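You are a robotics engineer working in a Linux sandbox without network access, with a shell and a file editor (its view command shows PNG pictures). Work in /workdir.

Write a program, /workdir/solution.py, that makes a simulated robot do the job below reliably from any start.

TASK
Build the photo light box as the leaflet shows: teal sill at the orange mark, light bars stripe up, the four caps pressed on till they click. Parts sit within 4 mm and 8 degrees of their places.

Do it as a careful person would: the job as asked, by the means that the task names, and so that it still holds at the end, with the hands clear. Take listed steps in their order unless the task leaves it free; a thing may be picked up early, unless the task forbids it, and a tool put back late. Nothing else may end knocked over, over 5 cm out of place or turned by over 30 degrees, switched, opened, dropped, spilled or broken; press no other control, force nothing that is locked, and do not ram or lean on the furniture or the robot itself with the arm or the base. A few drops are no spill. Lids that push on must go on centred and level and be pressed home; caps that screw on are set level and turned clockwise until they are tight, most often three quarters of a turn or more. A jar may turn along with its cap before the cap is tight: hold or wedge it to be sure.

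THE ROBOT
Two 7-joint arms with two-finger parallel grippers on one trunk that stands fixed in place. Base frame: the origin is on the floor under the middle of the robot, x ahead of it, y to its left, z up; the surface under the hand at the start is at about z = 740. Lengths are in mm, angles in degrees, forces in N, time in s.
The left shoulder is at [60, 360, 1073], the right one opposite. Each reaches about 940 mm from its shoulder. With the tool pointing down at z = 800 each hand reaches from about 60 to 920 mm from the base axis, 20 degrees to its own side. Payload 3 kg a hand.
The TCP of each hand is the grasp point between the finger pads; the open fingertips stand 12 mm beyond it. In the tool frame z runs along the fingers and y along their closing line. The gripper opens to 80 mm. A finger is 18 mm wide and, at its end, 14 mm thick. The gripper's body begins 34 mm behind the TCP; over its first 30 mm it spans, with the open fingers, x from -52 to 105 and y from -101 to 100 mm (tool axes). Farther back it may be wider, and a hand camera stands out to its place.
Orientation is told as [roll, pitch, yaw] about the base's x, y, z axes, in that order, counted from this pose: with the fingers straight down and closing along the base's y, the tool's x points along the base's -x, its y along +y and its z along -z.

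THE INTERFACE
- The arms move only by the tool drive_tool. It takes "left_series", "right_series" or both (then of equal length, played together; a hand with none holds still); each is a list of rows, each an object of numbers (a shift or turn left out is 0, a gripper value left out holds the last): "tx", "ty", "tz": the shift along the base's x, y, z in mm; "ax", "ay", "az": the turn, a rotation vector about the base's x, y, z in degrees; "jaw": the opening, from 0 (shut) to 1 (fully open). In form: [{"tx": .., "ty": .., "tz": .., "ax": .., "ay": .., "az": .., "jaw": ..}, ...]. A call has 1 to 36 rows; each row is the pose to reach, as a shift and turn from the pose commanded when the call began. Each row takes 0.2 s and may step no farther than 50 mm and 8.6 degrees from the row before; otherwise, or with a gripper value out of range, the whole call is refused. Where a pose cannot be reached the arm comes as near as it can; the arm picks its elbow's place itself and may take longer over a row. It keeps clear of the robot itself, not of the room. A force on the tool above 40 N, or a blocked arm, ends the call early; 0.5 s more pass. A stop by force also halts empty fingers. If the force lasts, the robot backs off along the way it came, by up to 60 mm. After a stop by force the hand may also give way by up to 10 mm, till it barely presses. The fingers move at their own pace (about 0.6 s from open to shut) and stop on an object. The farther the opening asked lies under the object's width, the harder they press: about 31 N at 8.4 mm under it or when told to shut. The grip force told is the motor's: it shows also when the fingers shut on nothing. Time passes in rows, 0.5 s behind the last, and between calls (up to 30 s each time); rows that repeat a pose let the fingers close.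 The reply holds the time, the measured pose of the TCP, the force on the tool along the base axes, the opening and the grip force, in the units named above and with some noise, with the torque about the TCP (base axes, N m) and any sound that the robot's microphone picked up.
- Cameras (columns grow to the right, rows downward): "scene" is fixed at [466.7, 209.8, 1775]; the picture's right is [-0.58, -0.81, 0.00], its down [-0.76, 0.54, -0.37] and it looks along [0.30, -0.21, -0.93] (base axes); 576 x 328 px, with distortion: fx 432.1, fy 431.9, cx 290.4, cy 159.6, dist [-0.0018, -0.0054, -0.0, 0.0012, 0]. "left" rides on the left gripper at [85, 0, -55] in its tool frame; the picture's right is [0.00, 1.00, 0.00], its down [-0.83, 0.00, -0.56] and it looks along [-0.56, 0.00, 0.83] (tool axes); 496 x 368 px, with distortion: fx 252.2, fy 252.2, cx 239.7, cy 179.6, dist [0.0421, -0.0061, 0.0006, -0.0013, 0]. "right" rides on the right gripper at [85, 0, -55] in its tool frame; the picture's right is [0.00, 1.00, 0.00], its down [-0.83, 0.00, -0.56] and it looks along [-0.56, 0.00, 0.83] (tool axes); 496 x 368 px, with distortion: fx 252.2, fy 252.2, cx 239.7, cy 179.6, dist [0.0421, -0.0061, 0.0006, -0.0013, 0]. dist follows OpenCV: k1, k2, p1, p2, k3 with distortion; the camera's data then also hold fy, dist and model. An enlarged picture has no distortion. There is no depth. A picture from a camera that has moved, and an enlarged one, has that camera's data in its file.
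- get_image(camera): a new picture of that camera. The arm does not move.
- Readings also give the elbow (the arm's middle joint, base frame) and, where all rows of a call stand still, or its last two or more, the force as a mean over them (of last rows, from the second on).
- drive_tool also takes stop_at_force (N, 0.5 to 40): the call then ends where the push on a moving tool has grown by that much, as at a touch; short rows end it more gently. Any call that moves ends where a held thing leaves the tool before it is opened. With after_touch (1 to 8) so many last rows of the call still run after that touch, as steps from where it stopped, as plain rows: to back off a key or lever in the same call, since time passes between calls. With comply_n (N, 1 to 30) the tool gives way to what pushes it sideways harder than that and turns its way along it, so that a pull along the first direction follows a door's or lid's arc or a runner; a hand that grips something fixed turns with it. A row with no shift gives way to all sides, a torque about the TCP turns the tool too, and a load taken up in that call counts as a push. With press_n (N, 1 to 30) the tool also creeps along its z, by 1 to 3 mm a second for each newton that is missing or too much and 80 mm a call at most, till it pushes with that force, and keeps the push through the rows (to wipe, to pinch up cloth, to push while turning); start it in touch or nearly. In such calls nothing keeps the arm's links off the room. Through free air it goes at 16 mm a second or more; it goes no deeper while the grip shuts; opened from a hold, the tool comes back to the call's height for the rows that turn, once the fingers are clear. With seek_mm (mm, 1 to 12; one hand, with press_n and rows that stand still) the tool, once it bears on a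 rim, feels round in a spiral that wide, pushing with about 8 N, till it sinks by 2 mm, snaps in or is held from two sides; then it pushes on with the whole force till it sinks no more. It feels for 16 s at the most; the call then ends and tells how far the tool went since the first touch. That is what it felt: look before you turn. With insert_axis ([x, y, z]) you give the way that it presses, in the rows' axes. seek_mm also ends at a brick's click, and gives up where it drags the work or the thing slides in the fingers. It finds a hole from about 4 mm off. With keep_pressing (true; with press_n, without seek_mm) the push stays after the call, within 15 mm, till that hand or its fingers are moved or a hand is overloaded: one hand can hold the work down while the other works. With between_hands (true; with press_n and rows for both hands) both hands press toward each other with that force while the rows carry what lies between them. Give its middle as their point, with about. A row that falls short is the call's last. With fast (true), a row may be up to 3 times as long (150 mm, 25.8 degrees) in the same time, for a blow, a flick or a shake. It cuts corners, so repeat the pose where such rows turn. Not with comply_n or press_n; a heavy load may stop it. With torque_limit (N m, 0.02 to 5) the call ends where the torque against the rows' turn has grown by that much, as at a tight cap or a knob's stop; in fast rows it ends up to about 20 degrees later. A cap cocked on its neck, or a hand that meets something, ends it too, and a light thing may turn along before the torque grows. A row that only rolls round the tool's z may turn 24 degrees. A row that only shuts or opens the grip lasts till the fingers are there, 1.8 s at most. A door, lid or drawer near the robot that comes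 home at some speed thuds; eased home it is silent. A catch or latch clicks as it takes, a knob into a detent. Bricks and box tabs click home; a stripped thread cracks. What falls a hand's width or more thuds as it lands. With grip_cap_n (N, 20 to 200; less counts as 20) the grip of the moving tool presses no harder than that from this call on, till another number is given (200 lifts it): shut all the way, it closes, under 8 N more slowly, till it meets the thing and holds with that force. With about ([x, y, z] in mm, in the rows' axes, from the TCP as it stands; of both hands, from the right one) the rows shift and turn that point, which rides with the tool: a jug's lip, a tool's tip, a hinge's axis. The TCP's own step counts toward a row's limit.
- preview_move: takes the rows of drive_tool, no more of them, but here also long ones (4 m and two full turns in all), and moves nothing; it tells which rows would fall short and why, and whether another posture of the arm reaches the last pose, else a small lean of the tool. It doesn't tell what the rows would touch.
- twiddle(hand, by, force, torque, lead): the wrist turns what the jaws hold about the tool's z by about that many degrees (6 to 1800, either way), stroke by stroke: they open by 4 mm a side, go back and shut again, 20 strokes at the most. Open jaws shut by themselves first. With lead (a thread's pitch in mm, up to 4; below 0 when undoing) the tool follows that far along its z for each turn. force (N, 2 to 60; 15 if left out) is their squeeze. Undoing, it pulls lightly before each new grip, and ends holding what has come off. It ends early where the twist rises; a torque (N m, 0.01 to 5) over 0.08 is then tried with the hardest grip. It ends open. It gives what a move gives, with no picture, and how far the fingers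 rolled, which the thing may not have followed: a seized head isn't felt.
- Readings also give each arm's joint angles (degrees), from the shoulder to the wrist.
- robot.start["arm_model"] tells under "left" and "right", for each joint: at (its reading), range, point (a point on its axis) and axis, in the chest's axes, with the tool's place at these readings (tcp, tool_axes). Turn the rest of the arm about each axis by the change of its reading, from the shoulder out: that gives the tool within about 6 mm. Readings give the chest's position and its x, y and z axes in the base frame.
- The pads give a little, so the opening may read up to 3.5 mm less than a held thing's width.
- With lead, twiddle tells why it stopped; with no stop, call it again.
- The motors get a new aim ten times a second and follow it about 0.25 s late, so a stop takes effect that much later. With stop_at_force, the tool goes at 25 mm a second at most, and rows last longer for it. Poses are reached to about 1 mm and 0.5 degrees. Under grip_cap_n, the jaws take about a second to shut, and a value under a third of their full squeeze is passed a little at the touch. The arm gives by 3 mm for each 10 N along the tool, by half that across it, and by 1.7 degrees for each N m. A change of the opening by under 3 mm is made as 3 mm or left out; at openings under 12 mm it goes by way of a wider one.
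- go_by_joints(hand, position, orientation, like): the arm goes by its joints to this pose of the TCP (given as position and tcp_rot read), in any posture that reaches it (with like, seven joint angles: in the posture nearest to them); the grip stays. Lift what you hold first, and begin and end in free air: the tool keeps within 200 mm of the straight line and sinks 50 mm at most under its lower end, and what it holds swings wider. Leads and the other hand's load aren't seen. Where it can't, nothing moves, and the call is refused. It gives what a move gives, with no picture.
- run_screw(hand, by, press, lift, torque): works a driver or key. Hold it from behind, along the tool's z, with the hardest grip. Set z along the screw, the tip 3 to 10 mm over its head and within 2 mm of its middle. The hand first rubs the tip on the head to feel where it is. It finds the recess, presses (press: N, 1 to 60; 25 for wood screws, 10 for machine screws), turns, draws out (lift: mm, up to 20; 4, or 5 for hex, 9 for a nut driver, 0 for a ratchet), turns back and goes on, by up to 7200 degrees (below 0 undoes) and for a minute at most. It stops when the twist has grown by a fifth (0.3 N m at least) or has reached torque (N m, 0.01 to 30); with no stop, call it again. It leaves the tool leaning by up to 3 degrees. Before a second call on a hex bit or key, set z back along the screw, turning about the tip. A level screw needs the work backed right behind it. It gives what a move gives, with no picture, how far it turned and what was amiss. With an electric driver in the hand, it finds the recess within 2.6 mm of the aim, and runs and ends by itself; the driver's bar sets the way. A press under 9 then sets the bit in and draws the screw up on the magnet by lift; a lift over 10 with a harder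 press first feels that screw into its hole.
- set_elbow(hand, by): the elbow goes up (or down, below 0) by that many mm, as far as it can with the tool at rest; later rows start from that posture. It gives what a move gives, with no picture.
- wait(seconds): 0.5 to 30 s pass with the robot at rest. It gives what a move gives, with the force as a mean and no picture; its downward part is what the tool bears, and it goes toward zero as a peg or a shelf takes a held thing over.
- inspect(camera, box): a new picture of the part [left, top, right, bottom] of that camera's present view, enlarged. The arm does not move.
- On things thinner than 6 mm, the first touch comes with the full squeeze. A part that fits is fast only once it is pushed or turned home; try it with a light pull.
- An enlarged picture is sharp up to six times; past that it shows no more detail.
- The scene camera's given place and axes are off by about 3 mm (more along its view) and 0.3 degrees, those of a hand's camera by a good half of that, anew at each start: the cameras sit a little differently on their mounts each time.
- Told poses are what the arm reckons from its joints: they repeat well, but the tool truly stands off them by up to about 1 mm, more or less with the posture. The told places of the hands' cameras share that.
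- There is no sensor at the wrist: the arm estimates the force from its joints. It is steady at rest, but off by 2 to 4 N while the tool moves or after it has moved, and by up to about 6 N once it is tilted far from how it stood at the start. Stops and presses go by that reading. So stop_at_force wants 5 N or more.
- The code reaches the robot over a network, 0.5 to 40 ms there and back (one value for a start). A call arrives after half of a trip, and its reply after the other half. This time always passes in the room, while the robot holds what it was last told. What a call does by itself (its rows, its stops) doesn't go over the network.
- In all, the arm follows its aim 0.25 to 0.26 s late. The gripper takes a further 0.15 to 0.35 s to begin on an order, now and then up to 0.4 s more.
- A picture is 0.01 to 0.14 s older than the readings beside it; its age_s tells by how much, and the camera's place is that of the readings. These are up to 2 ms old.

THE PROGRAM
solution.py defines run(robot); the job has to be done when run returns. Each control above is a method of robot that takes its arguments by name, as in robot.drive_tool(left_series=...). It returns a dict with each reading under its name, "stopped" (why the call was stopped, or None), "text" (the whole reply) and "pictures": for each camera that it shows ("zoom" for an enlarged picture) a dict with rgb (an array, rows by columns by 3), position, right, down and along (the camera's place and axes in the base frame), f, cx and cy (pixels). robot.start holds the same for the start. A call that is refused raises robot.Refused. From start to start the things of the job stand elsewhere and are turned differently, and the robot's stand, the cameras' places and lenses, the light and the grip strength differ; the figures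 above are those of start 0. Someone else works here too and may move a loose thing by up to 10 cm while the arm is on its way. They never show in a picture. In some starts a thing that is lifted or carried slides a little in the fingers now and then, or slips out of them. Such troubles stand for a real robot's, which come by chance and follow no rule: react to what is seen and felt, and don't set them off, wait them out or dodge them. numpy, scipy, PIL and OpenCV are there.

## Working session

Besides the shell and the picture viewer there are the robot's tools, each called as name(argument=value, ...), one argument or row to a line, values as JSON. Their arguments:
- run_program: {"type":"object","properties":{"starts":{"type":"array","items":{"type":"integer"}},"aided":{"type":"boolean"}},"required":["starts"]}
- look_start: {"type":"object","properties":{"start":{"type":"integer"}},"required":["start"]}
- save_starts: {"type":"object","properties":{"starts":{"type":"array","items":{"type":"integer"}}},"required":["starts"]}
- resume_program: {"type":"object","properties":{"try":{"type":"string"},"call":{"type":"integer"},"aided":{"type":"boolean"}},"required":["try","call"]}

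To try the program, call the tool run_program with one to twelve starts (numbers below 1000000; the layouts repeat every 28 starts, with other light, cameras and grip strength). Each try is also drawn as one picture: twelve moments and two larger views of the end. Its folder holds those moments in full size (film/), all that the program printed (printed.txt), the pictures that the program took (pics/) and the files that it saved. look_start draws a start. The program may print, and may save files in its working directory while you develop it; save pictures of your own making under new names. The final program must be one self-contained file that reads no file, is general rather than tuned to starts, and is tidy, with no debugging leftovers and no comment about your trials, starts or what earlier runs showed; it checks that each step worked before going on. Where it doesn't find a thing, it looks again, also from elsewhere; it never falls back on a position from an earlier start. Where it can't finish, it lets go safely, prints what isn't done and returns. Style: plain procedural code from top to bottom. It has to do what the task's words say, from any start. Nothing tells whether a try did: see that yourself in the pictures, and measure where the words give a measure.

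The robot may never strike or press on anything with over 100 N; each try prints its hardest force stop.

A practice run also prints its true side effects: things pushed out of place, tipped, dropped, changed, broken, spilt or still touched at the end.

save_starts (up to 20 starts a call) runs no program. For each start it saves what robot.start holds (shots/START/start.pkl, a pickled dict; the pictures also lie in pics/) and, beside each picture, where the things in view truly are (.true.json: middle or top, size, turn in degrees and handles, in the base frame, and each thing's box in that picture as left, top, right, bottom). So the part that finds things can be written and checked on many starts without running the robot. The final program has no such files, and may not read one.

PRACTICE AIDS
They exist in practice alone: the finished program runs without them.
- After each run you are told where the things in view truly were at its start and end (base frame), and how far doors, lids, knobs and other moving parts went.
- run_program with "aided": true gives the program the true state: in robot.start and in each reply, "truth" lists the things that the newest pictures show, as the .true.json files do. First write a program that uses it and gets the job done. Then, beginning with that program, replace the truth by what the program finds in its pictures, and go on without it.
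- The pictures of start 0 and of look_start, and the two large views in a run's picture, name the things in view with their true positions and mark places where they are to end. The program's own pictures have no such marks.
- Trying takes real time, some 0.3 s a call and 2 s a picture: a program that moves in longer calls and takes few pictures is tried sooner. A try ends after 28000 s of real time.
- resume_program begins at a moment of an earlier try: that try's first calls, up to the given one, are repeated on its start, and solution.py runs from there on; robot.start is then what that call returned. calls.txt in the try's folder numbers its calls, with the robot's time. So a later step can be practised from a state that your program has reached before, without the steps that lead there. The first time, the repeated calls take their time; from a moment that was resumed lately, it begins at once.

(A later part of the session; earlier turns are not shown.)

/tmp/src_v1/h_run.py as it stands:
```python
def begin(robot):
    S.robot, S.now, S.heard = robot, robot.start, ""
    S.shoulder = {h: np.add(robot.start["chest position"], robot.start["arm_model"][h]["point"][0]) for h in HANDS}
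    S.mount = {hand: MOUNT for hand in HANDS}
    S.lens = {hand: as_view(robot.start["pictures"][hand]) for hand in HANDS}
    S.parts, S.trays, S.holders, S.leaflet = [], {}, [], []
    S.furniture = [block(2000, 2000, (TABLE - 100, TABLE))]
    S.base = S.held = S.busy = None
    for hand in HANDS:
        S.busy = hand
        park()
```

```bash
cd /workdir && sed -n 185,242p src/d_arm.py; sed -n 1,26p src/e_look.py; cat src/e_lost.py
```

```text
            poses += between(hand, poses[-1], stop, 12, eased=False)
        poses = np.array(poses)
        wanted = np.full(len(poses), 22.0)
        for end, gap in zip((start, goal), ends):
            aside = norm(poses[:, :2, 3] - end[:2, 3]) + 2 * norm(poses[:, :3, 0] - end[:3, 0]) * 50
            wanted = np.minimum(wanted, gap - 1.5 + 0.25 * aside)
        spare = (clearance(hand, poses, width, load) - wanted).min()
        spare = min(spare, STRETCH_LIMIT + 4 - posture(hand, poses[1:])[0].max())
        if spare > least:
            best, least = stops, spare
        if spare >= 0:
            break
    if least < -12:
        raise Trouble(f"the {hand} hand has no free way")
    return best


def parking(hand):
    return flat(S.shoulder[hand], 15 * SIDE[hand]) @ pose((590, 0, 0)) @ DOWN


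def twisted(hand):
    return abs(S.now[hand + "_joint angles"][2]) > 25


def park():
    """Takes the hand that worked last out of the way, and sets its arm upright again."""
    hand = S.busy
    if hand:
        follow(hand, route(hand, parking(hand)), 42)
        if twisted(hand):
            act("go_by_joints", hand=hand, position=[float(v) for v in parking(hand)[:3, 3]],
                orientation=[0, 0, 15 * SIDE[hand]], like=[-15, 12, 0, 105, 0, 62, 0])
        S.busy = None


def travel(hand, goal):
    if S.busy != hand:
        park()
    S.busy = hand
    follow(hand, route(hand, goal), 30 if S.held else 42)


def align(hand, goal, points, tolerance):
    """Creeps up on a tool pose till these points of the tool are level with their places to the tolerance."""
    for attempt in range(10):
        now = tool(hand)
        error = put(goal, points) - put(now, points)
        turn = turn_of(goal @ inv(now))
        if norm(error[:, :2]).max() < tolerance * (1 + attempt / 8) and abs(error[:, 2].mean()) < 1 and norm(turn) < 0.7:
            return
        middle = put(now, points).mean(0)
        turn = turn * (1 if norm(turn) > 0.45 else UP * (len(points) > 1))
        step = pose(middle + error.mean(0), turn) @ pose(-middle) @ now
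        if drive(hand, between(hand, now, step, 10, eased=False) + [step]):
            raise Trouble(f"the {hand} arm was stopped while lining up")


# ---------------------------------------------------------------- looking

MOUNT = pose((85, 0, -55), (0, -33.82, 0)) @ flat((0, 0, 0), 90)       # a hand's camera in the tool frame
FINGER_EDGES = np.vstack([rows for s in SIGNS for rows in (
    line((9, s * 9.45, -4.5), (9, s * 9.45, 7.5), 12), line((9, s * 3, 9.5), (9, s * 9.5, 9.5), 6),
    line((-9, s * 3, -5.6), (-9, s * 9, -5.6), 6), line((9, s * 3, -5.6), (9, s * 9, -5.6), 6))])
ON_TABLE = np.array([1.0, 1, 0, 0, 0, 1])


def as_view(picture, hand=None):
    eye = pose(picture["position"])
    eye[:3, :3] = Rotation.from_matrix(np.c_[picture["right"], picture["down"], picture["along"]]).as_matrix()
    view = dict(image=picture["rgb"].astype(np.float32), eye=eye, f=picture["f"], cx=picture["cx"],
                cy=picture["cy"], dist=picture.get("dist"))
    if hand:
        view["tool"] = eye @ inv(MOUNT)
        view["tool"][:3, 3] = S.now[hand + "_position"]
        view["eye"], view["opening"] = view["tool"] @ S.mount[hand], opening(hand)
    return view


def foreseen(hand, T):
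    """The view that the hand's camera has at that tool pose."""
    return dict(S.lens[hand], eye=T @ S.mount[hand])


# ---------------------------------------------------------------- finding a part again, however it lies

LOOK_ALIKE = [("diffuser", "roof", "base"), ("backdrop", "bar", "plinth"), ("post",) + SLABS + BEAMS]
OVER = pose(turn=(180, 0, 0))
# Parts that are known by a patch on one face: the patch's colour and its shape.
MARKS = dict(plinth=[("plinth", drum(24, (21.9, 22)))],
             bar=[("bar", block(40, 3, (9.9, 10))), ("diffuser", block(58, 6, (0, 0.1)))])


def region_of(view, solid):
    region = np.zeros(view["image"].shape[:2], np.uint8)
    cv2.fillConvexPoly(region, cv2.convexHull(project(view, corners([solid], 2)).round().astype(np.int32)), 1)
    return region > 0


def evidence(view, part, colour):
    """For each pixel, how much it speaks for the part. A post is known by its streaks, any other by a colour."""
    scale = view["f"] / (view["eye"][2, 3] - TABLE)
    if part.kind == "post":
        gx, gy = (slope.mean(2) for slope in slopes(view, 0.7))
        signs = np.dstack([gx * gx - gy * gy, 2 * gx * gy]) / (gx * gx + gy * gy + 25 ** 2)[..., None]
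    else:
        signs = 2 * colour_mask(view, colour).astype(np.float32) - 1
        spot = put(inv(S.bench), on_plane(view, np.indices(signs.shape[::-1]).T, TABLE))[:, 0].reshape(signs.shape)
        signs[(spot < S.front - 70) | (spot > S.back + 60)] = 0
    alike = next((names for names in LOOK_ALIKE if colour in names[:3]), ()) + (part.kind, "post")
    for other in S.parts:
        for solid in moved(other.at, KINDS[other.kind].solids) if not other.lost else ():
            region = region_of(view, solid)
            if other.kind in alike:
                signs[region] = 0
            elif part.kind != "post":
                signs[region] = np.maximum(signs[region], -0.15)
    for solid in moved(view["tool"], finger_solids(view["opening"])):
        signs[region_of(view, solid)] = 0
    signs[[0, -1]] = signs[:, [0, -1]] = 0
    return cv2.GaussianBlur(signs, (0, 0), (2.0 if part.kind == "post" else 1.0) * scale)


def skin(solid, count):
    """Points spread evenly over a solid about its middle, and their normals."""
    _, half, is_round = solid
    spots = 2 * ((np.arange(count)[:, None] * (0.8192, 0.6710, 0.5497) + 0.37) % 1) - 1
    axis = np.searchsorted(np.cumsum(1 / half) / (1 / half).sum(), (np.arange(count) + 0.5) / count)
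    normals = np.eye(3)[axis] * np.sign(spots)
    spots = np.where(normals != 0, normals, spots)
    if is_round:
        spots[:, :2] = unit(spots[:, :2]) * np.abs(spots[:, :2]).max(1, keepdims=True)
        normals[axis < 2] = spots[axis < 2] * (1, 1, 0)
    return spots * half, normals


def agreement(view, signs, name, mark, poses):
    """From -1 to 1, how well the evidence agrees with a solid of the part at each of these poses of its middle."""
    middles, turns = poses[:, :3, 3], poses[:, :3, :3]
    ray = unit(view["eye"][:3, 3] - middles)
    if name == "post":
        axis = middles[:, None] + np.linspace(-58, 58, 10)[:, None] * turns[:, None, :, 2]
        side = np.cross(ray, turns[:, :, 2])
        x, y = unit(np.diff(project(view, axis[:, [0, -1]]), axis=1)).transpose(2, 0, 1)
        streaks = [dot(sample(signs, project(view, axis + offset * unit(side)[:, None])),
                       np.dstack([y * y - x * x, -2 * x * y])).mean((1, 2)) for offset in (-8, -3, 3, 8)]
        return (np.min(streaks, 0) + np.mean(streaks, 0) / 3) * np.minimum(4 * norm(side), 1)
    points, normals = skin(mark, 150)
    offset = (mark[0] - KINDS[name].solids[0][0])[:3, 3]
    facing = np.maximum(ray[:, None] @ turns @ normals.T, 0)[:, 0] * (normals @ offset >= 0)
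    seen = sample(signs, project(view, middles[:, None] + (points + offset) @ turns.transpose(0, 2, 1)))
    return (facing * seen).sum(1) / np.sqrt(facing.sum(1) * 75 + 1)


def rough_poses(part, views, near, radius, colour, mark):
    """Some poses, within a radius of a point, at which the part explains the pictures well."""
    random = np.random.default_rng(0)
    at, half, is_round = KINDS[part.kind].solids[0]
    signs = [evidence(view, part, colour) for view in views]
    room, found, many = S.furniture[:-1] + part_solids([part]), [], 12000
    tries = np.tile(np.eye(4), (many, 1, 1))
    tilts = np.radians(random.choice([0, 0, 0, 0, 20, 45, 70, 80, 90, 90, 90], many))
    tries[:, :3, :3] = Rotation.from_euler("ZXZ", np.c_[random.uniform(0, 7, many), tilts,
                                                        random.integers(0, 4, many) * np.pi / 2]).as_matrix()
    tries = tries @ OVER if mark[0][2, 3] < at[2, 3] else tries
    heights = TABLE + np.abs(tries[:, 2, :3]) @ half + random.exponential(22, many)
    for k, view in enumerate(views):
        odds = norm(signs[k]) ** 2 if part.kind == "post" else np.maximum(signs[k], 0)
        pixels = np.c_[np.nonzero(odds + 1)[::-1]]
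        odds = (odds.ravel().astype(float) + 1e-6) * (norm(on_plane(view, pixels, heights.mean()) - near) < 2 * radius + 200)
        picks = pixels[random.choice(len(odds), len(heights[k::len(views)]), p=odds / odds.sum())]
        tries[k::len(views), :3, 3] = on_plane(view, picks, heights[k::len(views), None])

    def shape(poses):
        return poses[:, :3, :3] * half @ poses[:, :3, :3].transpose(0, 2, 1)

    def merit(poses):
        score = np.mean([agreement(view, s, part.kind, mark, poses) for view, s in zip(views, signs)], 0)
        score -= 0.05 * (norm((poses[:, :3, 3] - near)[:, :2]) / radius) ** 4
        for other in found:
            apart, unlike = norm(poses[:, :3, 3] - other[:3, 3]), norm(norm(shape(poses) - shape(other[None])))
            score -= apart < half.max() if is_round else apart + unlike < half.max() / 2
        best = np.argsort(-score)[:400]
        gap = gaps(poses[best, None], half[None] * (0.8 if is_round else 1), room)
        return best[np.argsort(0.01 * np.maximum(np.abs(gap) - 4, 0) - score[best])]

    for _ in range(2 if is_round or part.kind in MARKS else 3):
        poses = tries
        for size in 0.78 ** np.arange(14):
            best = merit(poses)[:int(15 + 120 * size)]
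            noise = random.normal(size=(1200, 6)) * random.uniform(0.2, 1.3, (1200, 1)) * size
            noise[:len(best)] = 0
            poses = poses[np.resize(best, 1200)]
            poses[:, :3, 3] += noise[:, :3] * (3 + half.max() / 10)
            poses[:, :3, :3] = poses[:, :3, :3] @ Rotation.from_rotvec(noise[:, 3:] * 0.25).as_matrix()
        found.append(poses[0])
    return [T @ inv(at) for T in found]


def ways_to_lie(name, at):
    """Poses that are hard to tell from this one by colour alone."""
    middle, _, is_round = KINDS[name].solids[0]
    centre = at @ middle
    level = pose(centre[:3, 3])
    level[:3, :3] = np.c_[centre[:3, 0], unit(np.cross(UP, centre[:3, 0])), np.zeros(3)]
    level[:3, 2] = np.cross(level[:3, 0], level[:3, 1])
    poses = [centre, centre @ OVER]
    if is_round:
        level = pose(centre[:3, 3])
        poses += [level, level @ OVER] + [level @ flat((0, 0, 0), yaw) @ pose(turn=(0, 90, 0)) for yaw in range(0, 360, 45)]
    elif name in BEAMS:
        poses += [level @ pose(turn=(roll, 0, 0)) for roll in (0, 90, 180, 270)]
    elif name == "post":
        poses = [T @ pose(z * UP) for T in poses for z in (-12, -4, 4, 12)]
        if abs(centre[2, 2]) > 0.7:
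            poses += [pose((*centre[:2, 3], z)) @ middle for z in (FELT - 4, TABLE + DECK)]
        poses = [T @ flat((0, 0, 0), yaw) for T in poses for yaw in (0, 45)]
    lowest = dict(post=-0.7, bar=-2, cap=-2, plinth=-2).get(name, -0.01)
    return [T @ inv(middle) for T in poses if T[2, 2] > lowest]


def best_fit(part, views, guess):
    """The best fit of the part's edges near a guess, in a pose that none of its like takes up."""
    kind = KINDS[part.kind]
    middle, half, is_round = kind.solids[0]
    hiding = S.holders + part_solids([part])
    for view in views:
        hiding = hiding + moved(view["tool"], finger_solids(view["opening"]))
    search = np.r_[4, 4, 4, np.minimum(np.degrees(4 / np.sqrt(half @ half - half ** 2)), 20)]
    search[5] *= kind.turns < 24
    fits = [fit(views, kind.outline, T, search, hiding, search, middle) for T in ways_to_lie(part.kind, guess)]
    others = part_solids([other for other in S.parts if other.kind != part.kind])
    room = gaps(np.array([[T @ middle] for T, _ in fits]), half[None] * (0.7 if is_round else 1), S.furniture[:1] + others)
    return max(((T, support * (gap > -4)) for (T, support), gap in zip(fits, room)), key=lambda f: f[1])


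def looks_at(point, subjects, margin, turns):
    """For each set of points, pictures of it from the sides that these turns of the hand give."""
    views = []
    for turn in turns:
        hand = overlook(point, turn + 10 * (S.attempt % 2))
        views.append([picture(hand, points, margin) for points in subjects])
    return list(zip(*views))


def find_again(part):
    """Looks for a lost part, first about its last place, then on the trays and between them."""
    kind = KINDS[part.kind]
    spots = sorted([tray_middle(name) for name in TRAYS] + [S.base.at[:3, 3]], key=lambda s: norm(s - part.at[:3, 3]))
    for near, radius in [(np.r_[part.at[:2, 3], TABLE], 130)] + [(spot, 220) for spot in spots]:
        views, = looks_at(near, [near + ring(radius, 0, 12)[:, :3]], 20, (0, 70, 140))
        guesses = [best_fit(part, views, T)[0] for colour, mark in MARKS.get(part.kind, [(part.kind, kind.solids[0])])
                   for T in rough_poses(part, views, near, radius, colour, mark)]
        if norm(part.origin[:2, 3] - near[:2]) < radius:
            guesses.append(best_fit(part, views, part.origin)[0])
        closer = looks_at(near, [corners(moved(T, kind.solids)) for T in guesses], 15, (140, 70, 0))
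        at, support = max((best_fit(part, views, T) for views, T in zip(closer, guesses)), key=lambda f: f[1])
        if support > 0.55:
            part.at, part.lost, part.spread = at, False, np.array([3, 3, 2, 2, 2, 2.0 * (kind.turns < 24)])
            return
    raise Trouble(f"the {part.kind} was not found")


def find_base_again():
    """Looks for the base after it has been moved; what stands on it has gone along."""
    for turn in (0, 45, 90, 135):
        hand = overlook(S.base.at[:3, 3], turn)
        for at in sightings(hand, picture(hand), "base")[:1]:
            at = flat((*at[:2, 3], S.base.at[2, 3]), yaw_of(at))
            for part in placed(*KINDS):
                part.at = at @ inv(S.base.at) @ part.at
            S.base.at, S.base.lost = at, False
            return
    raise Trouble("the base was not found")
```

```bash
cd /workdir && cat src/f_plan.py src/h_run.py
```

```text
# ---------------------------------------------------------------- choosing a hand and a grip

# How far above its place a part first meets something.
ENTRY = dict(base=0, plinth=12, post=SOCKET_DEPTH, backdrop=POST_TOP - DECK, diffuser=POST_TOP - DECK,
             sill=POST_TOP - DECK, rail=27.5, bar=19.5, cap=9.5, roof=15)
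TIPPED = ("plinth", "post", "cap")      # these can be tipped up between the fingers when they have fallen over


def open_width(name):
    return KINDS[name].width + (16 if name in SLABS else 14)


def hover_height(name):
    return ENTRY[name] + (46 if name in SLABS else 25)


def grip_of(way, skew=0):
    """The tool's pose in the frame of the part that it holds."""
    return way.pads @ pose(turn=(skew, 0, 0)) @ pose(turn=(0, way.lean, 0)) @ DOWN @ pose(-PAD * UP)


def ways_to_hold(hand, name):
    """The ways to hold a part: where the pads sit, how the tool leans and what that costs in sureness."""
    tall = name in SLABS or name == "post"
    ways = []
    for lean in (0, -10, 10, -20, 20, -30, 30, -40, 40, -45, 45, -50, 50):
        dip = 9.5 * np.sin(np.radians(abs(lean))) - 8.8 * (1 - np.cos(np.radians(lean)))
        for along in (0, -15, 15, -30, 30, -45, 45) if name in SLABS + BEAMS else (0,):
            for higher in (0, 4) if name in SLABS else (0,) if tall else (0, 6 + dip, 9) if name in BEAMS else (dip,):
                for yaw in range(0, 180, 15) if name == "roof" else (0,):
                    ways.append(SimpleNamespace(
                        pads=flat((along, 0, KINDS[name].grip_height + higher), yaw), lean=lean,
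                        cost=(lean / (20 if tall else 12)) ** 2 + (along / 30) ** 2 + higher / 4 * (name in SLABS + BEAMS)))
    tools = np.array([grip_of(way) for way in ways])
    room = gaps(tools[:, None] @ np.array([s[0] for s in PALM]), np.array([s[1] for s in PALM]), KINDS[name].solids)
    for way, T in zip(ways, tools):
        view = foreseen(hand, T)
        way.cost += 3 * (not inside(view, project(view, KINDS[name].tips), 12).any())
    return [way for way, gap in zip(ways, room) if gap > 2]


def strain(hand, tools, heights):
    """What it costs the arm to stand at these heights above these tool poses."""
    cost = np.zeros(len(tools))
    for height in heights:
        span, twist, _, _ = posture(hand, raised(tools, height))
        here = (np.maximum(span - STRETCH_LIMIT + 30, 0) / 20) ** 2 + (np.maximum(np.abs(twist) - 135, 0) / 15) ** 2
        here += 0.002 * np.abs(twist - 45 * SIDE[hand])
        cost = np.maximum(cost, np.where((span < STRETCH_LIMIT) & (np.abs(twist) < TWIST_LIMIT - 4), here, np.inf))
    return cost


def way_out(pads):
    """The direction, as near to upward as may be, in which open fingers leave a part from these pads."""
    return unit(UP - pads[..., 2:3, 1] * pads[..., :3, 1])


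def crowding(hand, part, tools, heights, out=UP):
    """What it costs to come so near to other things with open fingers."""
    gap = np.min([clearance(hand, raised(raised(tools, h, out), 4), open_width(part.kind), leave_out=[part])
                  for h in heights], 0)
    return np.where(gap > 3, (np.maximum(12 - gap, 0) / 4) ** 2, np.inf)


def best_turns(hand, part, at, ways, heights, skews=(0,), falls=(0,)):
    """For each way to hold the part at that pose: the least cost, and the turn, skew and fall that give it."""
    turns = KINDS[part.kind].turns
    options = [(flat((0, 0, 0), 360 * k / turns), skew) for k in range(turns) for skew in skews]
    tools = np.array([at @ turn @ grip_of(way, skew) for way in ways for turn, skew in options])
    out = way_out(np.array([at @ turn @ way.pads for way in ways for turn, _ in options]))
    base = np.tile([(skew / 5) ** 2 for _, skew in options], len(ways)) + strain(hand, tools, heights)
    base += (tools[:, 2, 1] / 0.15) ** 2 * (turns == 24)
    costs = np.full((len(tools), len(falls)), np.inf)
    usable = np.isfinite(base) & (tools[:, 2, 2] < -0.5)
    for column, fall in enumerate(falls if usable.any() else ()):
        costs[usable, column] = base[usable] + fall / 3 + 3 * (fall > 0) + crowding(
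            hand, part, tools[usable], {max(h, fall) for h in heights}, out[usable])
    costs = costs.reshape(len(ways), -1)
    return costs.min(1), [options[i // len(falls)] + (falls[i % len(falls)],) for i in costs.argmin(1)]


def plan_for(hand, part, place):
    """The best way for that hand to bring the part to a place on the base."""
    name = part.kind
    ways = ways_to_hold(hand, name)
    skews = (0, -4, 4, -8, 8, -12, 12, -16, 16) if name in SLABS else (0,)
    falls = (0, 5, 10, 15, 20, 25, 30, 40, 50) if name in SLABS else (0,)
    top = hover_height(name)
    pick_cost, picks = best_turns(hand, part, part.at, ways, (0, 30, 60), skews)
    place_cost, places = best_turns(hand, part, S.base.at @ place, ways, (0, top / 2, top), falls=falls)
    cost = np.array([way.cost for way in ways]) + pick_cost + place_cost
    best = cost.argmin()
    return SimpleNamespace(cost=cost[best], hand=hand, part=part, way=ways[best], pick_turn=picks[best][0],
                           skew=picks[best][1], place=place @ places[best][0], fall=places[best][2], tries=0)


def free_spot(hand, part, grips, pitches=(0,)):
    """The best place on a tray for the part, pitched by one of these angles, that allows these grips; and its cost."""
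    middle, half, _ = KINDS[part.kind].solids[0]
    lies = [pose(turn=(0, pitch, 0)) for pitch in pitches]
    lies = [raised(lie, np.abs(lie[2, :3]) @ half + S.base.at[2, 3] - TABLE) @ inv(middle) for lie in lies]
    spots = []
    for name, tray in S.trays.items():
        low, high = np.array([TRAYS[name]["x"], TRAYS[name]["y"]]).T
        poses = np.array([flat((x, y, 0), yaw) for x in range(low[0], high[0], 22) for y in range(low[1], high[1], 22)
                          for yaw in range(0, 360, 45)])
        poses = (poses[:, None] @ lies).reshape(-1, 4, 4)
        centres, extent = (poses @ middle)[:, :2, 3], np.abs(poses[:, :2, :3]) @ half + 10
        poses = tray @ poses[((centres - extent > low) & (centres + extent < high)).all(1)]
        spots += list(poses[gaps((poses @ middle)[:, None], half[None], S.holders + part_solids([part])) > 14])
    spots = np.reshape(spots, (-1, 4, 4))
    cost = norm(spots[:, :3, 3] - part.at[:3, 3]) / 200 + 1 - (spots @ grips[0])[:, :3, 0] @ (part.at @ grips[0])[:3, 0]
    for grip in grips:
        cost += np.where((spots @ grip)[:, 2, 2] < -0.4, strain(hand, spots @ grip, (0, 60)), np.inf)
    spots, cost = spots[np.isfinite(cost)], cost[np.isfinite(cost)]
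    if not len(spots):
        return None, np.inf
    cost += sum(crowding(hand, part, spots @ grip, (0,)) for grip in grips)
    return spots[cost.argmin()], cost.min()


def fallen(part):
    return tilt_of(part.at) > 50


def slanted(height, lean, back, cost=0, pitches=(0,), then=()):
    """A way to hold a part from any side; pitches: how it is put down; then: the grips that are to follow."""
    return SimpleNamespace(pads=pose(height * UP + put(pose(turn=(0, lean, 0)), back * UP)), lean=lean,
                           cost=cost + back / 3, pitches=pitches, then=list(then))


def ways_to_right(part):
    """The ways to tip a fallen part up by a quarter turn, or else to lay it down where that can be done."""
    post = part.kind == "post"
    height = KINDS["post"].grip_height if post else KINDS[part.kind].solids[0][0][2, 3]
    sides = [(s, back) for s in SIGNS for back in (3, 6, 9, 12)]
    if tilt_of(part.at) > 135:
        ways = [slanted(height, s * 135, back, 0, (-s * 108,)) for s, back in sides]
        return ways + [slanted(height, 180, 3, 30, (180,), [grip_of(slanted(height, -135, 9))])]
    tipping = slanted(height, -55 if post else -45, 9)
    return [slanted(height, s * lean, back, lean / 20, (0,) if post else (-s * 18,))
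            for s, back in sides for lean in ((45, 55, 65) if post else (45,))] + [
        slanted(along, s * lean, back, 30 + abs(lean - 90) / 5, (-s * 90,), [flat((0, 0, 0), 90 + s * 90) @ grip_of(tipping)])
        for s, back in sides for lean in (65, 90, 115) for along in ((70, 30, 115) if post else (height,))]


def plan_to_shift(hand, part):
    """The best way for that hand to put the part down in the open, nearer to upright if it has fallen over."""
    ways = ways_to_right(part) if fallen(part) else [
        SimpleNamespace(**vars(way), pitches=(0,), then=[]) for way in ways_to_hold(hand, part.kind)]
    costs, picks = best_turns(hand, part, part.at, ways, (0, 30, 60))
    costs += [way.cost for way in ways]
    best = SimpleNamespace(cost=np.inf)
    for index in np.argsort(costs):
        if costs[index] + 5 >= best.cost:
            break
        spot, cost = free_spot(hand, part, [grip_of(ways[index])] + ways[index].then, ways[index].pitches)
        if costs[index] + cost < best.cost:
            best = SimpleNamespace(cost=costs[index] + cost, hand=hand, part=part, way=ways[index],
                                   pick_turn=picks[index][0], skew=0, place=None, spot=spot)
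    return best


def choose(parts, place):
    """What to do next: right a fallen part, else bring one to the place, else shift one to where it is easier to take."""
    standing = [part for part in parts if not fallen(part)]
    for some, planner in (([part for part in parts if fallen(part) and part.kind in TIPPED], plan_to_shift),
                          (standing, lambda hand, part: plan_for(hand, part, place)),
                          ([part for part in standing if part.kind not in SLABS], plan_to_shift)):
        plans = [planner(hand, part) for hand in S.hands for part in some]
        if any(np.isfinite(plan.cost) for plan in plans):
            return min(plans, key=lambda plan: plan.cost)
    for part in parts:
        part.lost = True
    raise Trouble(f"no hand can bring the {parts[0].kind} to its place")


# ---------------------------------------------------------------- the job

def begin(robot):
    S.robot, S.now, S.heard, S.attempt = robot, robot.start, [], 0
    S.shoulder = {h: np.add(robot.start["chest position"], robot.start["arm_model"][h]["point"][0]) for h in HANDS}
    S.hands, S.mount = HANDS, {hand: MOUNT for hand in HANDS}
    S.lens = {hand: as_view(robot.start["pictures"][hand]) for hand in HANDS}
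    S.parts, S.trays, S.holders, S.leaflet = [], {}, [], []
    S.furniture = [block(2000, 2000, (TABLE - 100, TABLE))]
    S.base = S.held = S.busy = S.plan = None


def park_both():
    park()
    for hand in HANDS:
        S.busy = hand
        park()


def back_off():
    """After a mishap: notes a part that is gone from the fingers, and lifts the hand clear."""
    hand = S.busy
    if hand is None:
        return
    act("wait", seconds=1.5)
    if S.held and not holding(hand):
        S.held.lost = True
        let_go(hand)
    elif not S.held and opening(hand) < 15:
        set_opening(hand, 26)
    if tool(hand)[2, 3] < TABLE + 280:
        shift(hand, (40 if S.held else 90) * UP, 8, stop_at_force=25)


def persist(step, *arguments):
    """Does a step; after a mishap it backs off, looks for the base if that has moved, and tries again."""
    for S.attempt in range(8):
        try:
            if S.attempt:
                back_off()
            if S.base and S.base.lost:
                find_base_again()
            return step(*arguments)
        except Trouble as trouble:
            print(f"Trying again: {trouble}.")
            last = trouble
    raise last


def install(name, place):
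    """Fills one place with a part of that kind."""
    for _ in range(5):
        if not S.held:
            for part in loose(name):
                if part.lost:
                    find_again(part)
            if name == "plinth":
                draw_base_near()
            S.plan = choose(loose(name), place)
            if name == "roof":
                measure_opening(S.plan.hand)
            fetch(S.plan)
        if S.plan.place is not None:
            return seat(S.plan)
        set_down(S.plan.hand, S.plan.spot)
    raise Trouble(f"the {name} does not stay upright")


def retire():
    """Puts back what is still in the hand and takes the hands out of the way."""
    if S.held:
        set_down(S.busy, S.held.origin)
    park()


def run(robot):
    begin(robot)
    try:
        persist(park_both)
        persist(survey)
        for hand in S.hands:
            persist(calibrate, hand)
        for name in TRAYS:
            persist(take_stock, name)
        for name, places in STEPS:
            for place in sorted(places, key=lambda place: -norm((S.base.at @ place)[:2, 3])):
                persist(install, name, place)
        print("The light box is built.")
    except Trouble as trouble:
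        left = [name for name, places in STEPS if len(placed(name)) < len(places)]
        print(f"Stopped, as {trouble}. Not yet in place: {', '.join(left)}.")
    try:
        persist(retire)
    except Trouble as trouble:
        print(f"The hands could not be taken out of the way: {trouble}.")
```

```bash
cd /workdir && cat src/g_build.py; cat dev/hooks.py dev/x7.py dev/force.py dev/x9.py dev/x8.py dev/sum.sh
```

```text
# ---------------------------------------------------------------- measuring a part from close by

def landmarks(part):
    """A few points on the part that a picture of it should show."""
    if part.kind == "post" and part.place is not None:
        return put(part.at, corners([block(9, 9, (SHOULDER - 15, SHOULDER)), block(4, 4, (POST_LENGTH,) * 2)]))
    return put(part.at, corners(KINDS[part.kind].solids))


def measure(hand, part, spread, search, points=None):
    """The part's pose from a new picture, and the share of its edges that agree."""
    view = picture(hand, landmarks(part) if points is None else points, 4 + max(search[:3]))
    pivot = pose((0 if part.kind in SLABS else KINDS[part.kind].grip_height) * UP)
    return fit([view], KINDS[part.kind].outline, part.at, spread, cover(hand, view["tool"], [part]), search, pivot)


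def near_tip(part):
    """The tip of the held part that is nearest to the hand's camera."""
    return max(KINDS[part.kind].tips, key=lambda tip: put(part.in_hand, tip)[0])


def measure_in_hand(hand, slides):
    """Finds how the held part sits between the pads: as before, or slid down by about one of these amounts."""
    part, kind = S.held, KINDS[S.held.kind]
    guesses = [raised(tool(hand) @ part.in_hand, -slide) for slide in slides]
    views = [picture(hand, np.vstack([corners(moved(T, kind.solids)) for T in guesses]), 9)]
    if part.kind in SLABS + ("post",):
        spots = [near_tip(part), near_tip(part) + 2 * kind.solids[0][1][2] * UP * (part.kind in SLABS)]
        views.append(picture(hand, np.vstack([put(T, spots) for T in guesses]), 8 if part.kind in SLABS else 22))
    elif part.kind == "roof":
        views.append(picture(hand, corners(moved(guesses[0], kind.solids[1:])), 9))
    T = views[0]["tool"]
    fingers, pivot = moved(T, finger_solids(opening(hand))), inv(part.in_hand) @ pose(PAD * UP)
    pivot = pose(pivot[:3, 3], (0, 0, yaw_of(pivot)))
    spin, swing = 1.5 if part.kind == "roof" else 0.3, 1 if part.kind in SLABS else 5
    snug = (0.9, 0.3, 0.6, 0.4, 0.4, spin) if part.kind in SLABS else (0.3, 0.3, 0.3, 0.4, 0.4, spin)
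    wide = (1, 0.4, 6, 0.4, swing, spin)
    at, support = fit(views, kind.outline, T @ part.in_hand, snug, fingers, snug, pivot)
    slid, better = max((fit(views, kind.outline, guess, wide, fingers, wide, pivot) for guess in guesses),
                          key=lambda f: f[1])
    part.in_hand = inv(T) @ (slid if better > support + (0.05 if part.kind in SLABS else 0.1) else at)


def corner_seen(hand):
    """How well the upper corner of the held plate is seen where it should be; it is not if the plate has swung."""
    corner = near_tip(S.held) + 2 * KINDS[S.held.kind].solids[0][1][2] * UP
    at, edge = tool(hand) @ S.held.in_hand, line(corner - (0, 1.2, 0), corner + (0, 1.2, 0), 20)
    return fit([picture(hand, put(at, [corner]), 7)], fixed([edge]), at, (0.4, 0.3, 0.4, 0, 0, 0))[1]


def squared_up(in_hand, name):
    """How a part that stands so between the open pads will sit once they have shut on it."""
    pads = pose(PAD * UP)
    across = np.array([0.0, 1, 0]) @ in_hand[:3, :3]
    flat_side = unit(across * (1, 1, 0) if KINDS[name].turns == 24 or name == "roof" else across * (0, 1, 0))
    turn = np.degrees(np.cross(in_hand[:3, :3] @ flat_side, (0, 1, 0)))
    in_hand = pads @ pose(turn=turn) @ inv(pads) @ in_hand
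    return pose((0, -put(in_hand, KINDS[name].grip_height * UP)[1], 0)) @ in_hand


# ---------------------------------------------------------------- taking a part and letting go of it

def close_in(hand, goal, out=UP):
    """Brings the open fingers round what they are to take."""
    follow(hand, [raised(goal, 45, out), raised(goal, 20, out)], 20)
    align(hand, raised(goal, 20, out), [PAD * UP], 0.6)
    return not shift(hand, goal[:3, 3] - tool(hand)[:3, 3], 4, stop_at_force=10)


def fetch(plan):
    """Looks at the part from close by, takes it and lifts it clear."""
    hand, part, name = plan.hand, plan.part, plan.part.kind
    part.at = part.at @ plan.pick_turn
    reach, out = grip_of(plan.way, plan.skew), way_out(part.at @ plan.way.pads)
    if S.busy == hand and twisted(hand):
        park()
    set_opening(hand, open_width(name))
    stand = raised(part.at @ reach, 60, out)
    travel(hand, viewpoint(hand, stand, landmarks(part), [part], part.at if name in SLABS else None))
    at, support = measure(hand, part, part.spread, part.spread)
    if support < 0.45:
        raise missing(part)
    part.at = part.origin = at
    if not close_in(hand, at @ reach, out) or measure(hand, part, part.spread / 6, part.spread / 6)[1] < 0.3:
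        raise missing(part)
    set_opening(hand, 0)
    part.in_hand = squared_up(inv(tool(hand)) @ part.at, name)
    S.held = part
    too_wide = opening(hand) > KINDS[name].width + 3 + 0.3 * abs(plan.skew)
    if too_wide or not holding(hand) or shift(hand, 30 * UP, 4, stop_at_force=25):
        let_go(hand)
        raise missing(part)
    measure_in_hand(hand, (2,))


def let_go(hand):
    part, S.held = S.held, None
    part.at = tool(hand) @ part.in_hand
    set_opening(hand, open_width(part.kind))


def lower(hand, depth, force):
    """Goes straight down by that much, slowly at both ends; tells whether something stopped it."""
    start = tool(hand)
    slow = np.arange(1, min(depth, 9), 1.0)
    end = np.arange(depth, max(depth - 7, slow.max(initial=0)), -1.0)[::-1]
    depths = np.r_[slow, np.arange(slow.max(initial=0) + 4, end.min(initial=depth), 4.0), end]
    return drive(hand, [raised(start, -d) for d in depths], stop_at_force=force)


def set_down(hand, at):
    """Sets the held part down at that pose, away from the box, and lets go of it."""
    part = S.held
    travel(hand, raised(at, 35) @ inv(part.in_hand))
    lower(hand, 38, 6)
    let_go(hand)
    part.origin, part.lost = at, True
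    shift(hand, 70 * UP, 10)


# ---------------------------------------------------------------- the base

def arms_at_roof():
    """For each hand, the boxes of its arm in all the ways in which it reaches the roof."""
    arms = []
    for hand in S.hands:
        tools = np.array([loose("roof")[0].at @ flat((0, 0, 0), yaw) @ grip_of(way)
                          for way in ways_to_hold(hand, "roof") for yaw in (0, 180)])
        arms.append(arm_boxes(hand, tools[np.isfinite(strain(hand, tools, (0,)))], PALM))
    return arms


def working_spot():
    """Where between the trays the hands reach the base well, and the finished box does not bar the way to the roof."""
    room = part_solids([S.base]) + [solid for name, tray in S.trays.items()
                                    for solid in moved(tray, [block(TRAYS[name]["x"], TRAYS[name]["y"], (-8, 20))])]
    shifts = put(S.bench, [(x, y, 0) for x in range(-200, 151, 5) for y in range(-100, 101, 5)]) - S.bench[:3, 3]
    cost = 0.02 * norm(shifts) ** 2
    for name, weight in (("rail", 2), ("bar", 1)):
        away = S.base.at[:3, 3] + shifts - S.shoulder[nearest_hand(tray_middle(name))]
        cost += weight * np.maximum(norm(away[:, :2]) - 690, 0) ** 2
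    arms, best = arms_at_roof(), None
    for by in shifts[np.argsort(cost)]:
        at, way = pose(by) @ S.base.at, np.array([[pose(t * by + 16 * UP) @ S.base.at] for t in (0.3, 0.6, 1)])
        along = put(inv(S.bench) @ at, corners([block(95, 95, 0)]))[:, 0]
        if not by.any() or (gaps(way, np.array([[95.0, 95, 16]]), room).min() > 12
                            and along.min() > S.front - 20 and along.max() < S.back + 15):
            best = at if best is None else best
            if any((gaps(*arm, moved(at, [block(88, 88, (0, 172))])) > 12).any() for arm in arms):
                return at
    return best


def measure_base(hand, search=(6, 6, 0, 0, 0, 3)):
    at, support = measure(hand, S.base, (2, 2, 0.1, 0.1, 0.1, 0.5), search)
    if support < 0.4:
        raise missing(S.base)
    S.base.at = flat((*at[:2, 3], S.base.at[2, 3]), yaw_of(at))


def draw_base_near():
    """Slides the bare base by its peg to where both hands can work on it."""
    way = (working_spot() - S.base.at)[:3, 3]
    if norm(way) < 15:
        return
    hand = nearest_hand(S.base.at[:3, 3])
    ways = ways_to_hold(hand, "base")
    facing = flat((0, 0, 0), heading(hand, S.base.at[:3, 3]) - yaw_of(S.base.at))
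    tools = np.array([facing @ grip_of(way) for way in ways])
    cost = strain(hand, S.base.at @ tools, (0, 60)) + crowding(hand, S.base, S.base.at @ tools, (0,))
    if not np.isfinite(cost.min()):
        return
    reach = tools[(cost + [way.cost for way in ways]).argmin()]
    set_opening(hand, 26)
    travel(hand, raised(S.base.at @ reach, 90))
    measure_base(hand)
    if not close_in(hand, S.base.at @ reach):
        raise missing(S.base)
    set_opening(hand, 0)
    if opening(hand) < 5:
        raise missing(S.base)
    shift(hand, 3 * UP, 2)
    start = tool(hand)[:3, 3]
    for _ in range(4):
        if not shift(hand, start + way - tool(hand)[:3, 3], 2.5, stop_at_force=16):
            break
    S.base.at = pose((tool(hand)[:3, 3] - start) * (1, 1, 0)) @ S.base.at
    set_opening(hand, 26)
    shift(hand, 120 * UP, 25)
    rest()
    measure_base(hand, (6, 6, 0, 0, 0, 10))


# ---------------------------------------------------------------- putting a part in its place

NUDGES = [(0, 0, 0), (0, 0, 0), (0.8, 0.6, 0), (-0.8, -0.6, 0), (0.8, -0.6, 0), (-0.8, 0.6, 0)]


def measure_placed(hand, parts):
    for part in parts:
        at, support = measure(hand, part, (2, 2, 0.4, 0.5, 0.5, 1), (4, 4, 0, 0, 0, 1.5 * (part.kind in BEAMS)))
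        if support < 0.3:
            raise missing(S.base)
        part.at = at


def measure_opening(hand):
    """Looks at the rails and bars between which the roof is to go."""
    over = flat(S.base.at[:3, 3], heading(hand, S.base.at[:3, 3])) @ pose((-30, 0, 290)) @ DOWN
    travel(hand, drawn_in(hand, over))
    set_opening(hand, 80)
    measure_placed(hand, placed(*BEAMS))


def find_place(hand, name, place, hover):
    """Looks at what the part is to meet and gives its place in the room."""
    if name == "roof":
        beams = placed(*BEAMS)
        errors = [inv(S.base.at @ beam.place) @ beam.at for beam in beams]
        off = sum(error[1, 3] * beam.at[:3, 1] for error, beam in zip(errors, beams)) / 2
        return pose(off * (1, 1, 0)) @ S.base.at @ flat((0, 0, 0), np.mean([yaw_of(e) for e in errors])) @ place
    if name in ("plinth", "post"):
        rim = put(S.base.at @ pose(place[:3, 3] * (1, 1, 0)), SOCKET_EDGES[:, :3] - (PITCH, PITCH, 0))
        rim = rim if name == "post" else put(S.base.at, all_round(SOCKET_EDGES)[::4, :3])
        travel(hand, viewpoint(hand, hover, rim, [S.base]))
        rest()
        measure_base(hand)
        if name == "plinth":
            return S.base.at @ place
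        view = picture(hand, rim, 12)
        guess = S.base.at @ pose((place[0, 3] - PITCH, place[1, 3] - PITCH, 0))
        at, support = fit([view], fixed([SOCKET_EDGES]), guess, (1.5, 1.5, 0, 0, 0, 0),
                             cover(hand, view["tool"], [S.base]), (2, 2, 0, 0, 0, 0))
        return (at @ inv(guess) if support > 0.6 else np.eye(4)) @ S.base.at @ place
    posts = [min(placed("post"), key=lambda post: norm(post.place[:2, 3] - tip[:2])) for tip in put(place, KINDS[name].tips)]
    travel(hand, viewpoint(hand, hover, np.vstack([landmarks(post) for post in posts]), posts))
    rest()
    measure_placed(hand, posts)
    seen = np.array([put(post.at, SHOULDER * UP) for post in posts])
    meant = np.array([put(S.base.at @ post.place, SHOULDER * UP) for post in posts])
    a, b = meant - meant.mean(0), seen - seen.mean(0)
    turn = np.degrees(np.arctan2(np.cross(a, b)[:, 2].sum(), dot(a, b).sum()))
    return flat(seen.mean(0) * (1, 1, 0), turn) @ pose(-meant.mean(0) * (1, 1, 0)) @ S.base.at @ place


def heights_over(hand, target):
    """How high the held part's tips still are over their places."""
    return put(inv(target) @ tool(hand) @ S.held.in_hand, KINDS[S.held.kind].tips)[:, 2]


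def press_cap(hand, target):
    """Pushes on till the cap is heard to snap, or bears a firm push at its full depth."""
    before = S.now[hand + "_force"][2]
    for _ in range(14):
        if any("snap" in sound or "click" in sound for sound in S.heard):
            return True
        if S.now[hand + "_force"][2] - min(before, 0) > 28 or drive(hand, [raised(tool(hand), -1.5)] * 2):
            break
    return heights_over(hand, target).mean() < 0.3


def insert(plan, target):
    """Lowers the held part from over its place into it; tells whether it went all the way."""
    hand, part, name = plan.hand, plan.part, plan.part.kind
    tips = put(part.in_hand, KINDS[name].tips)
    if name in SLABS:
        align(hand, raised(target, ENTRY[name] + 32) @ inv(part.in_hand), tips, 0.5)
        if lower(hand, 28, 7):
            return False
    align(hand, raised(target, ENTRY[name] + 4) @ inv(part.in_hand), tips, 0.3)
    if name in SLABS:
        before = corner_seen(hand)
        lower(hand, 15, 8)
        if plan.tries < 4 and corner_seen(hand) < before - 0.5:
            return False
    S.heard = []
    for force in (8, 13):
        lower(hand, heights_over(hand, target).mean() + (0 if plan.fall else 3) - plan.fall, force)
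        if not plan.fall + 2.5 < heights_over(hand, target).mean() < ENTRY[name] - (1 if name == "cap" else 3):
            break
    if name == "cap":
        if heights_over(hand, target).mean() > 4.5:
            act("drive_tool", **{hand + "_series": [{}] * 2}, press_n=12, seek_mm=3, insert_axis=[0, 0, -1])
        return heights_over(hand, target).mean() < 4.5 and press_cap(hand, target)
    return heights_over(hand, target).mean() < plan.fall + (15 if name in SLABS + ("post",) else 3.5)


def in_place(hand, part):
    """Whether a part that was let go is seen where it belongs, from here or from farther off."""
    for again in (False, True):
        if again:
            travel(hand, viewpoint(hand, raised(tool(hand), 30), landmarks(part), [part],
                                   part.at if part.kind in SLABS else None))
        rest()
        at, support = measure(hand, part, (2, 2, 2, 1, 1, 1), (2, 2, 4, 1, 1, 1))
        if support > 0.38 and norm(put(inv(part.at) @ at, KINDS[part.kind].tips) - KINDS[part.kind].tips).max() < 4 + 3 * again:
            return True
    return False


def seat(plan):
    hand, part, name = plan.hand, plan.part, plan.part.kind
    hover = raised(S.base.at @ plan.place, hover_height(name)) @ inv(part.in_hand)
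    target = find_place(hand, name, plan.place, hover)
    aim = target @ pose(NUDGES[plan.tries % len(NUDGES)])
    travel(hand, raised(aim, hover_height(name)) @ inv(part.in_hand))
    measure_in_hand(hand, (5, 14) if name in SLABS + ("post",) else (2,))
    plan.tries += 1
    if not insert(plan, aim):
        shift(hand, (hover_height(name) - heights_over(hand, target).mean()) * UP, 8)
        raise Trouble(f"the {name} did not go in")
    let_go(hand)
    part.at, part.place = target, plan.place
    shift(hand, 70 * UP, 15)
    if not in_place(hand, part):
        part.place = None
        raise missing(part)



# ======== dev hooks
import pickle, time, sys, os, traceback
np.set_printoptions(precision=2, suppress=True, linewidth=200)
DEV=SimpleNamespace(n=0, calls=0, save=1, truth=[])
_fit=fit
NAME=dict(base='light box base',plinth='show plinth',post='grooved post',backdrop='backdrop panel',diffuser='diffuser panel',sill='front sill',rail='side rail',bar='light bar',cap='corner cap',roof='diffuser roof')
CZ=dict(base=22,plinth=11,post=79.5,backdrop=52.5,diffuser=52.5,sill=14,rail=4,bar=5,cap=7,roof=13)
_print=print
def log(*a,**k):
    with open('log.txt','a') as f: _print(*a,file=f,**k)
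def print(*a,**k):
    log('PRINT',*a); _print(DEV.calls,*[str(x)[:130] for x in a],**k)
def slim(v): return dict({k:x for k,x in v.items() if isinstance(k,str)},image=v['image'].astype(np.uint8))
def state(): return {k:v for k,v in vars(S).items() if k not in('robot','now','lens')}
def draw_fit(views,outline,T,cover):
    ims=[]
    for v in views:
        im=np.clip(v['image'],0,255).astype(np.uint8).copy()
        p=edge_points(v,outline,T,cover)
        if len(p['pixels']):
            o,cl=nearest_edges(p,0.4); ok=cl*np.exp(-0.5*(o/(1.8*max(0.5,0.12*p['scale'])))**2)>0.4
            for u,k in zip(p['pixels'],ok): cv2.circle(im,(int(round(u[0]*16)),int(round(u[1]*16))),14,(0,255,0) if k else (255,0,255),-1,cv2.LINE_AA,4)
        ims.append(im)
    return np.hstack([i[:min(len(j) for j in ims)] for i in ims])[...,::-1]
def fit(views, outline, guess, spread, cover=(), search=None, pivot=np.eye(4)):
    T,s=_fit(views,outline,guess,spread,cover,search,pivot)
    fr=sys._getframe(1); fr=fr.f_back if fr.f_code.co_name.startswith('<') else fr
    who=fr.f_code.co_name
    if who=='best_fit': return T,s
    DEV.n+=1; c=inv(guess@pivot)@T@pivot
    log(f'  fit{DEV.n} {who} sup {s:.2f} at {T[:3,3]} d {c[:3,3]} {turn_of(c)}')
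    if DEV.save:
        cv2.imwrite(f'fit{DEV.n:03d}.jpg',draw_fit(views,outline,T,cover))
        pickle.dump(dict(views=[slim(v) for v in views],guess=guess,spread=spread,cover=cover,search=search,who=who,T=T,held=S.held,piv=pivot,kind=[k for k in KINDS if KINDS[k].outline is outline]),open(f'fit{DEV.n:03d}.pkl','wb')) if DEV.save==2 else None
    return T,s
_act=act
def act(name, **a):
    DEV.calls+=1; r=_act(name,**a)
    if 'left_position' in r and name not in('inspect','get_image'):
        open('joints.txt','a').write(f"{DEV.calls} {name} "+' '.join(f"{r[h+'_position']} {r[h+'_tcp_rot']} {r[h+'_joint angles']} {r[h+'_force']} {r[h+'_grip_width']}" for h in HANDS if h==S.busy)+'\n')
    if r.get('stopped'): log('  STOP',DEV.calls,r['stopped'].split('; the commanded')[0])
    if 'truth' in r and name in('inspect','get_image'):
        tr=r['truth']; tr=tr['things'] if isinstance(tr,dict) else tr; DEV.truth+=tr
        open('truth.txt','a').write(f"{DEV.calls} fit{DEV.n+1} t{r.get('time')} held {S.held.kind if S.held else None}: "+'; '.join(f"{t['name']} {t['centre']} {t['yaw']} {t['tilt']}" for t in tr)+'\n')
    for l in r['text'].split('\n'):
        if any(w in l for w in('sound','click','thud','short','heard')): log('  TEXT',DEV.calls,l)
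    return r
def checkpoint(tag):
    d=state(); d['lens']={h:dict(slim(v),image=np.zeros(v['image'].shape,np.uint8)) for h,v in S.lens.items()}
    pickle.dump(d,open(f'state_{DEV.calls}.pkl','wb')); log('== checkpoint',tag,'call',DEV.calls,'t',S.now['time'])
def restore(robot,path):
    vars(S).update(pickle.load(open(path,'rb'))); S.robot=robot; S.now=robot.start
    DEV.calls=int(path.split('_')[-1][:-4])
    if 'left_position' not in S.now: rest()
_fetch=fetch
def fetch(plan):
    log('PLAN' if plan.place is not None else 'SHIFT',plan.part.kind,plan.hand,round(plan.cost,1),plan.way.lean,plan.way.pads[:3,3],plan.skew,getattr(plan,'fall',0)); _fetch(plan)
_lower=lower
def lower(hand,depth,force):
    r=_lower(hand,depth,force)
    if getattr(DEV,'aim',None) is not None and S.held: log('   lowered',put(inv(DEV.aim)@tool(hand)@S.held.in_hand,KINDS[S.held.kind].tips).ravel(),S.now[hand+'_force'])
    return r
_insert=insert
def insert(plan,aim):
    DEV.aim=aim
    try:
        ok=_insert(plan,aim)
        if not ok: picture(plan.hand,put(tool(plan.hand)@plan.part.in_hand,KINDS[plan.part.kind].tips),25); log('   MISS',DEV.calls)
        return ok
    finally: DEV.aim=None
_install=install
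def install(name,place):
    _install(name,place); checkpoint(name)
_looks_at=looks_at
def looks_at(*a):
    r=_looks_at(*a); DEV.looks.append((a,[[slim(v) for v in vs] for vs in r])); return r
_find_again=find_again
def find_again(part):
    DEV.looks=[]; DEV.truth=[]; before=pickle.dumps((state(),part)); c=DEV.calls; t=time.time(); checkpoint('lost '+part.kind)
    try: _find_again(part); m=put(part.at,CZ[part.kind]*UP); tr=min([u for u in DEV.truth if u['name']==NAME[part.kind]],key=lambda u:norm(u['centre']-m),default=None); log('FOUND',part.kind,m,'tilt',round(tilt_of(part.at)),f'{time.time()-t:.0f}s',tr and ('err',m-tr['centre'],tr['tilt'])); checkpoint('found '+part.kind)
    finally: pickle.dump(dict(before=before,looks=DEV.looks,truth=DEV.truth,found=None if part.lost else part.at),open(f'lost_{c}_{part.kind}.pkl','wb'))
job=_run=run
def run(robot):
    try: job(robot)
    except Exception as e:
        log(traceback.format_exc()); _print('CRASH',repr(e))
        act('get_image',camera='scene')
        for h in HANDS: act('get_image',camera=h)
DEV.save=2
DEV.arm=None; DEV.rng=None
_act2=act
def act(name,**a):
    key=S.busy and S.busy+'_series'
    if DEV.arm is not None and name=='drive_tool' and S.held and list(a)==[key] and len(a[key])>3 and 'tx' in a[key][0]:
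        rows=a[key]; k=DEV.arm
        if k>=len(rows): DEV.arm-=len(rows); return _act2(name,**a)
        DEV.arm=None; rows=rows[:k+2]
        for r in rows[max(k-3,0):]: r['jaw']=min(1,(KINDS[S.held.kind].width+6)/80)
        _act2(name,**{key:rows}); log('FORCED DROP',S.held.kind,k,DEV.calls)
        return _act2(name,**{key:[dict(jaw=0)]*2})
    return _act2(name,**a)
_fetch2=fetch
def fetch(plan):
    _fetch2(plan)
    if DEV.rng is None: DEV.rng=np.random.default_rng(int(abs(S.base.at[0,3]*1000))%100000+DEV.seed)
    p=plan.part
    if plan.place is not None and not hasattr(p,'dropped') and DEV.rng.random()<DEV.odds.get(p.kind,0):
        p.dropped=True; DEV.arm=int(DEV.rng.integers(2,16))
_seat2=seat
def seat(plan):
    try: _seat2(plan)
    finally: DEV.arm=None
DEV.save=1; DEV.seed=0; DEV.odds=dict(plinth=0.6,post=0.6,rail=0.6,bar=0.6,cap=0.8,roof=0.6)
def job(robot):
    begin(robot); persist(park_both); persist(survey)
    for hand in S.hands: persist(calibrate,hand)
    for name in TRAYS: persist(take_stock,name)
    for name,places in STEPS:
        for place in sorted(places,key=lambda place:-norm((S.base.at@place)[:2,3])):
            try: persist(install,name,place)
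            except Trouble as t:
                print('GAVE UP',name,t)
                if name in('post','rail','bar') or S.held: return
    park(); print('END')
_persist=persist
def persist(step,*arguments):
    for S.attempt in range(4):
        try:
            if S.attempt: back_off()
            if S.base and S.base.lost: find_base_again()
            return step(*arguments)
        except Trouble as trouble:
            log('PRINT again',trouble); last=trouble
    raise last
DEV.save=1
def job(robot):
    restore(robot,'/workdir/runs/017_start7/state_528.pkl')
    global NUDGES
    NUDGES=[(1.6,1.2,0)]+NUDGES
    for name,places in STEPS[-2:]:
        for place in sorted(places,key=lambda place:-norm((S.base.at@place)[:2,3]))[len(placed(name)):]:
            persist(install,name,place)
        NUDGES=NUDGES[1:]
    park()
#!/bin/bash
for d in /workdir/runs/$1_*; do echo "== $(basename $d)"; grep -E "PRINT|MISS|FOUND|FORCED|SHIFT|SCOOP|FLIP|Traceback|Error|passed its limit" $d/log.txt | sed -e 's/PRINT //' -e 's/Trying again: //' -e 's/array//g' | grep -v "slipped out" | cut -c1-130 | uniq -c | sed 's/^ *1 //'; done
```

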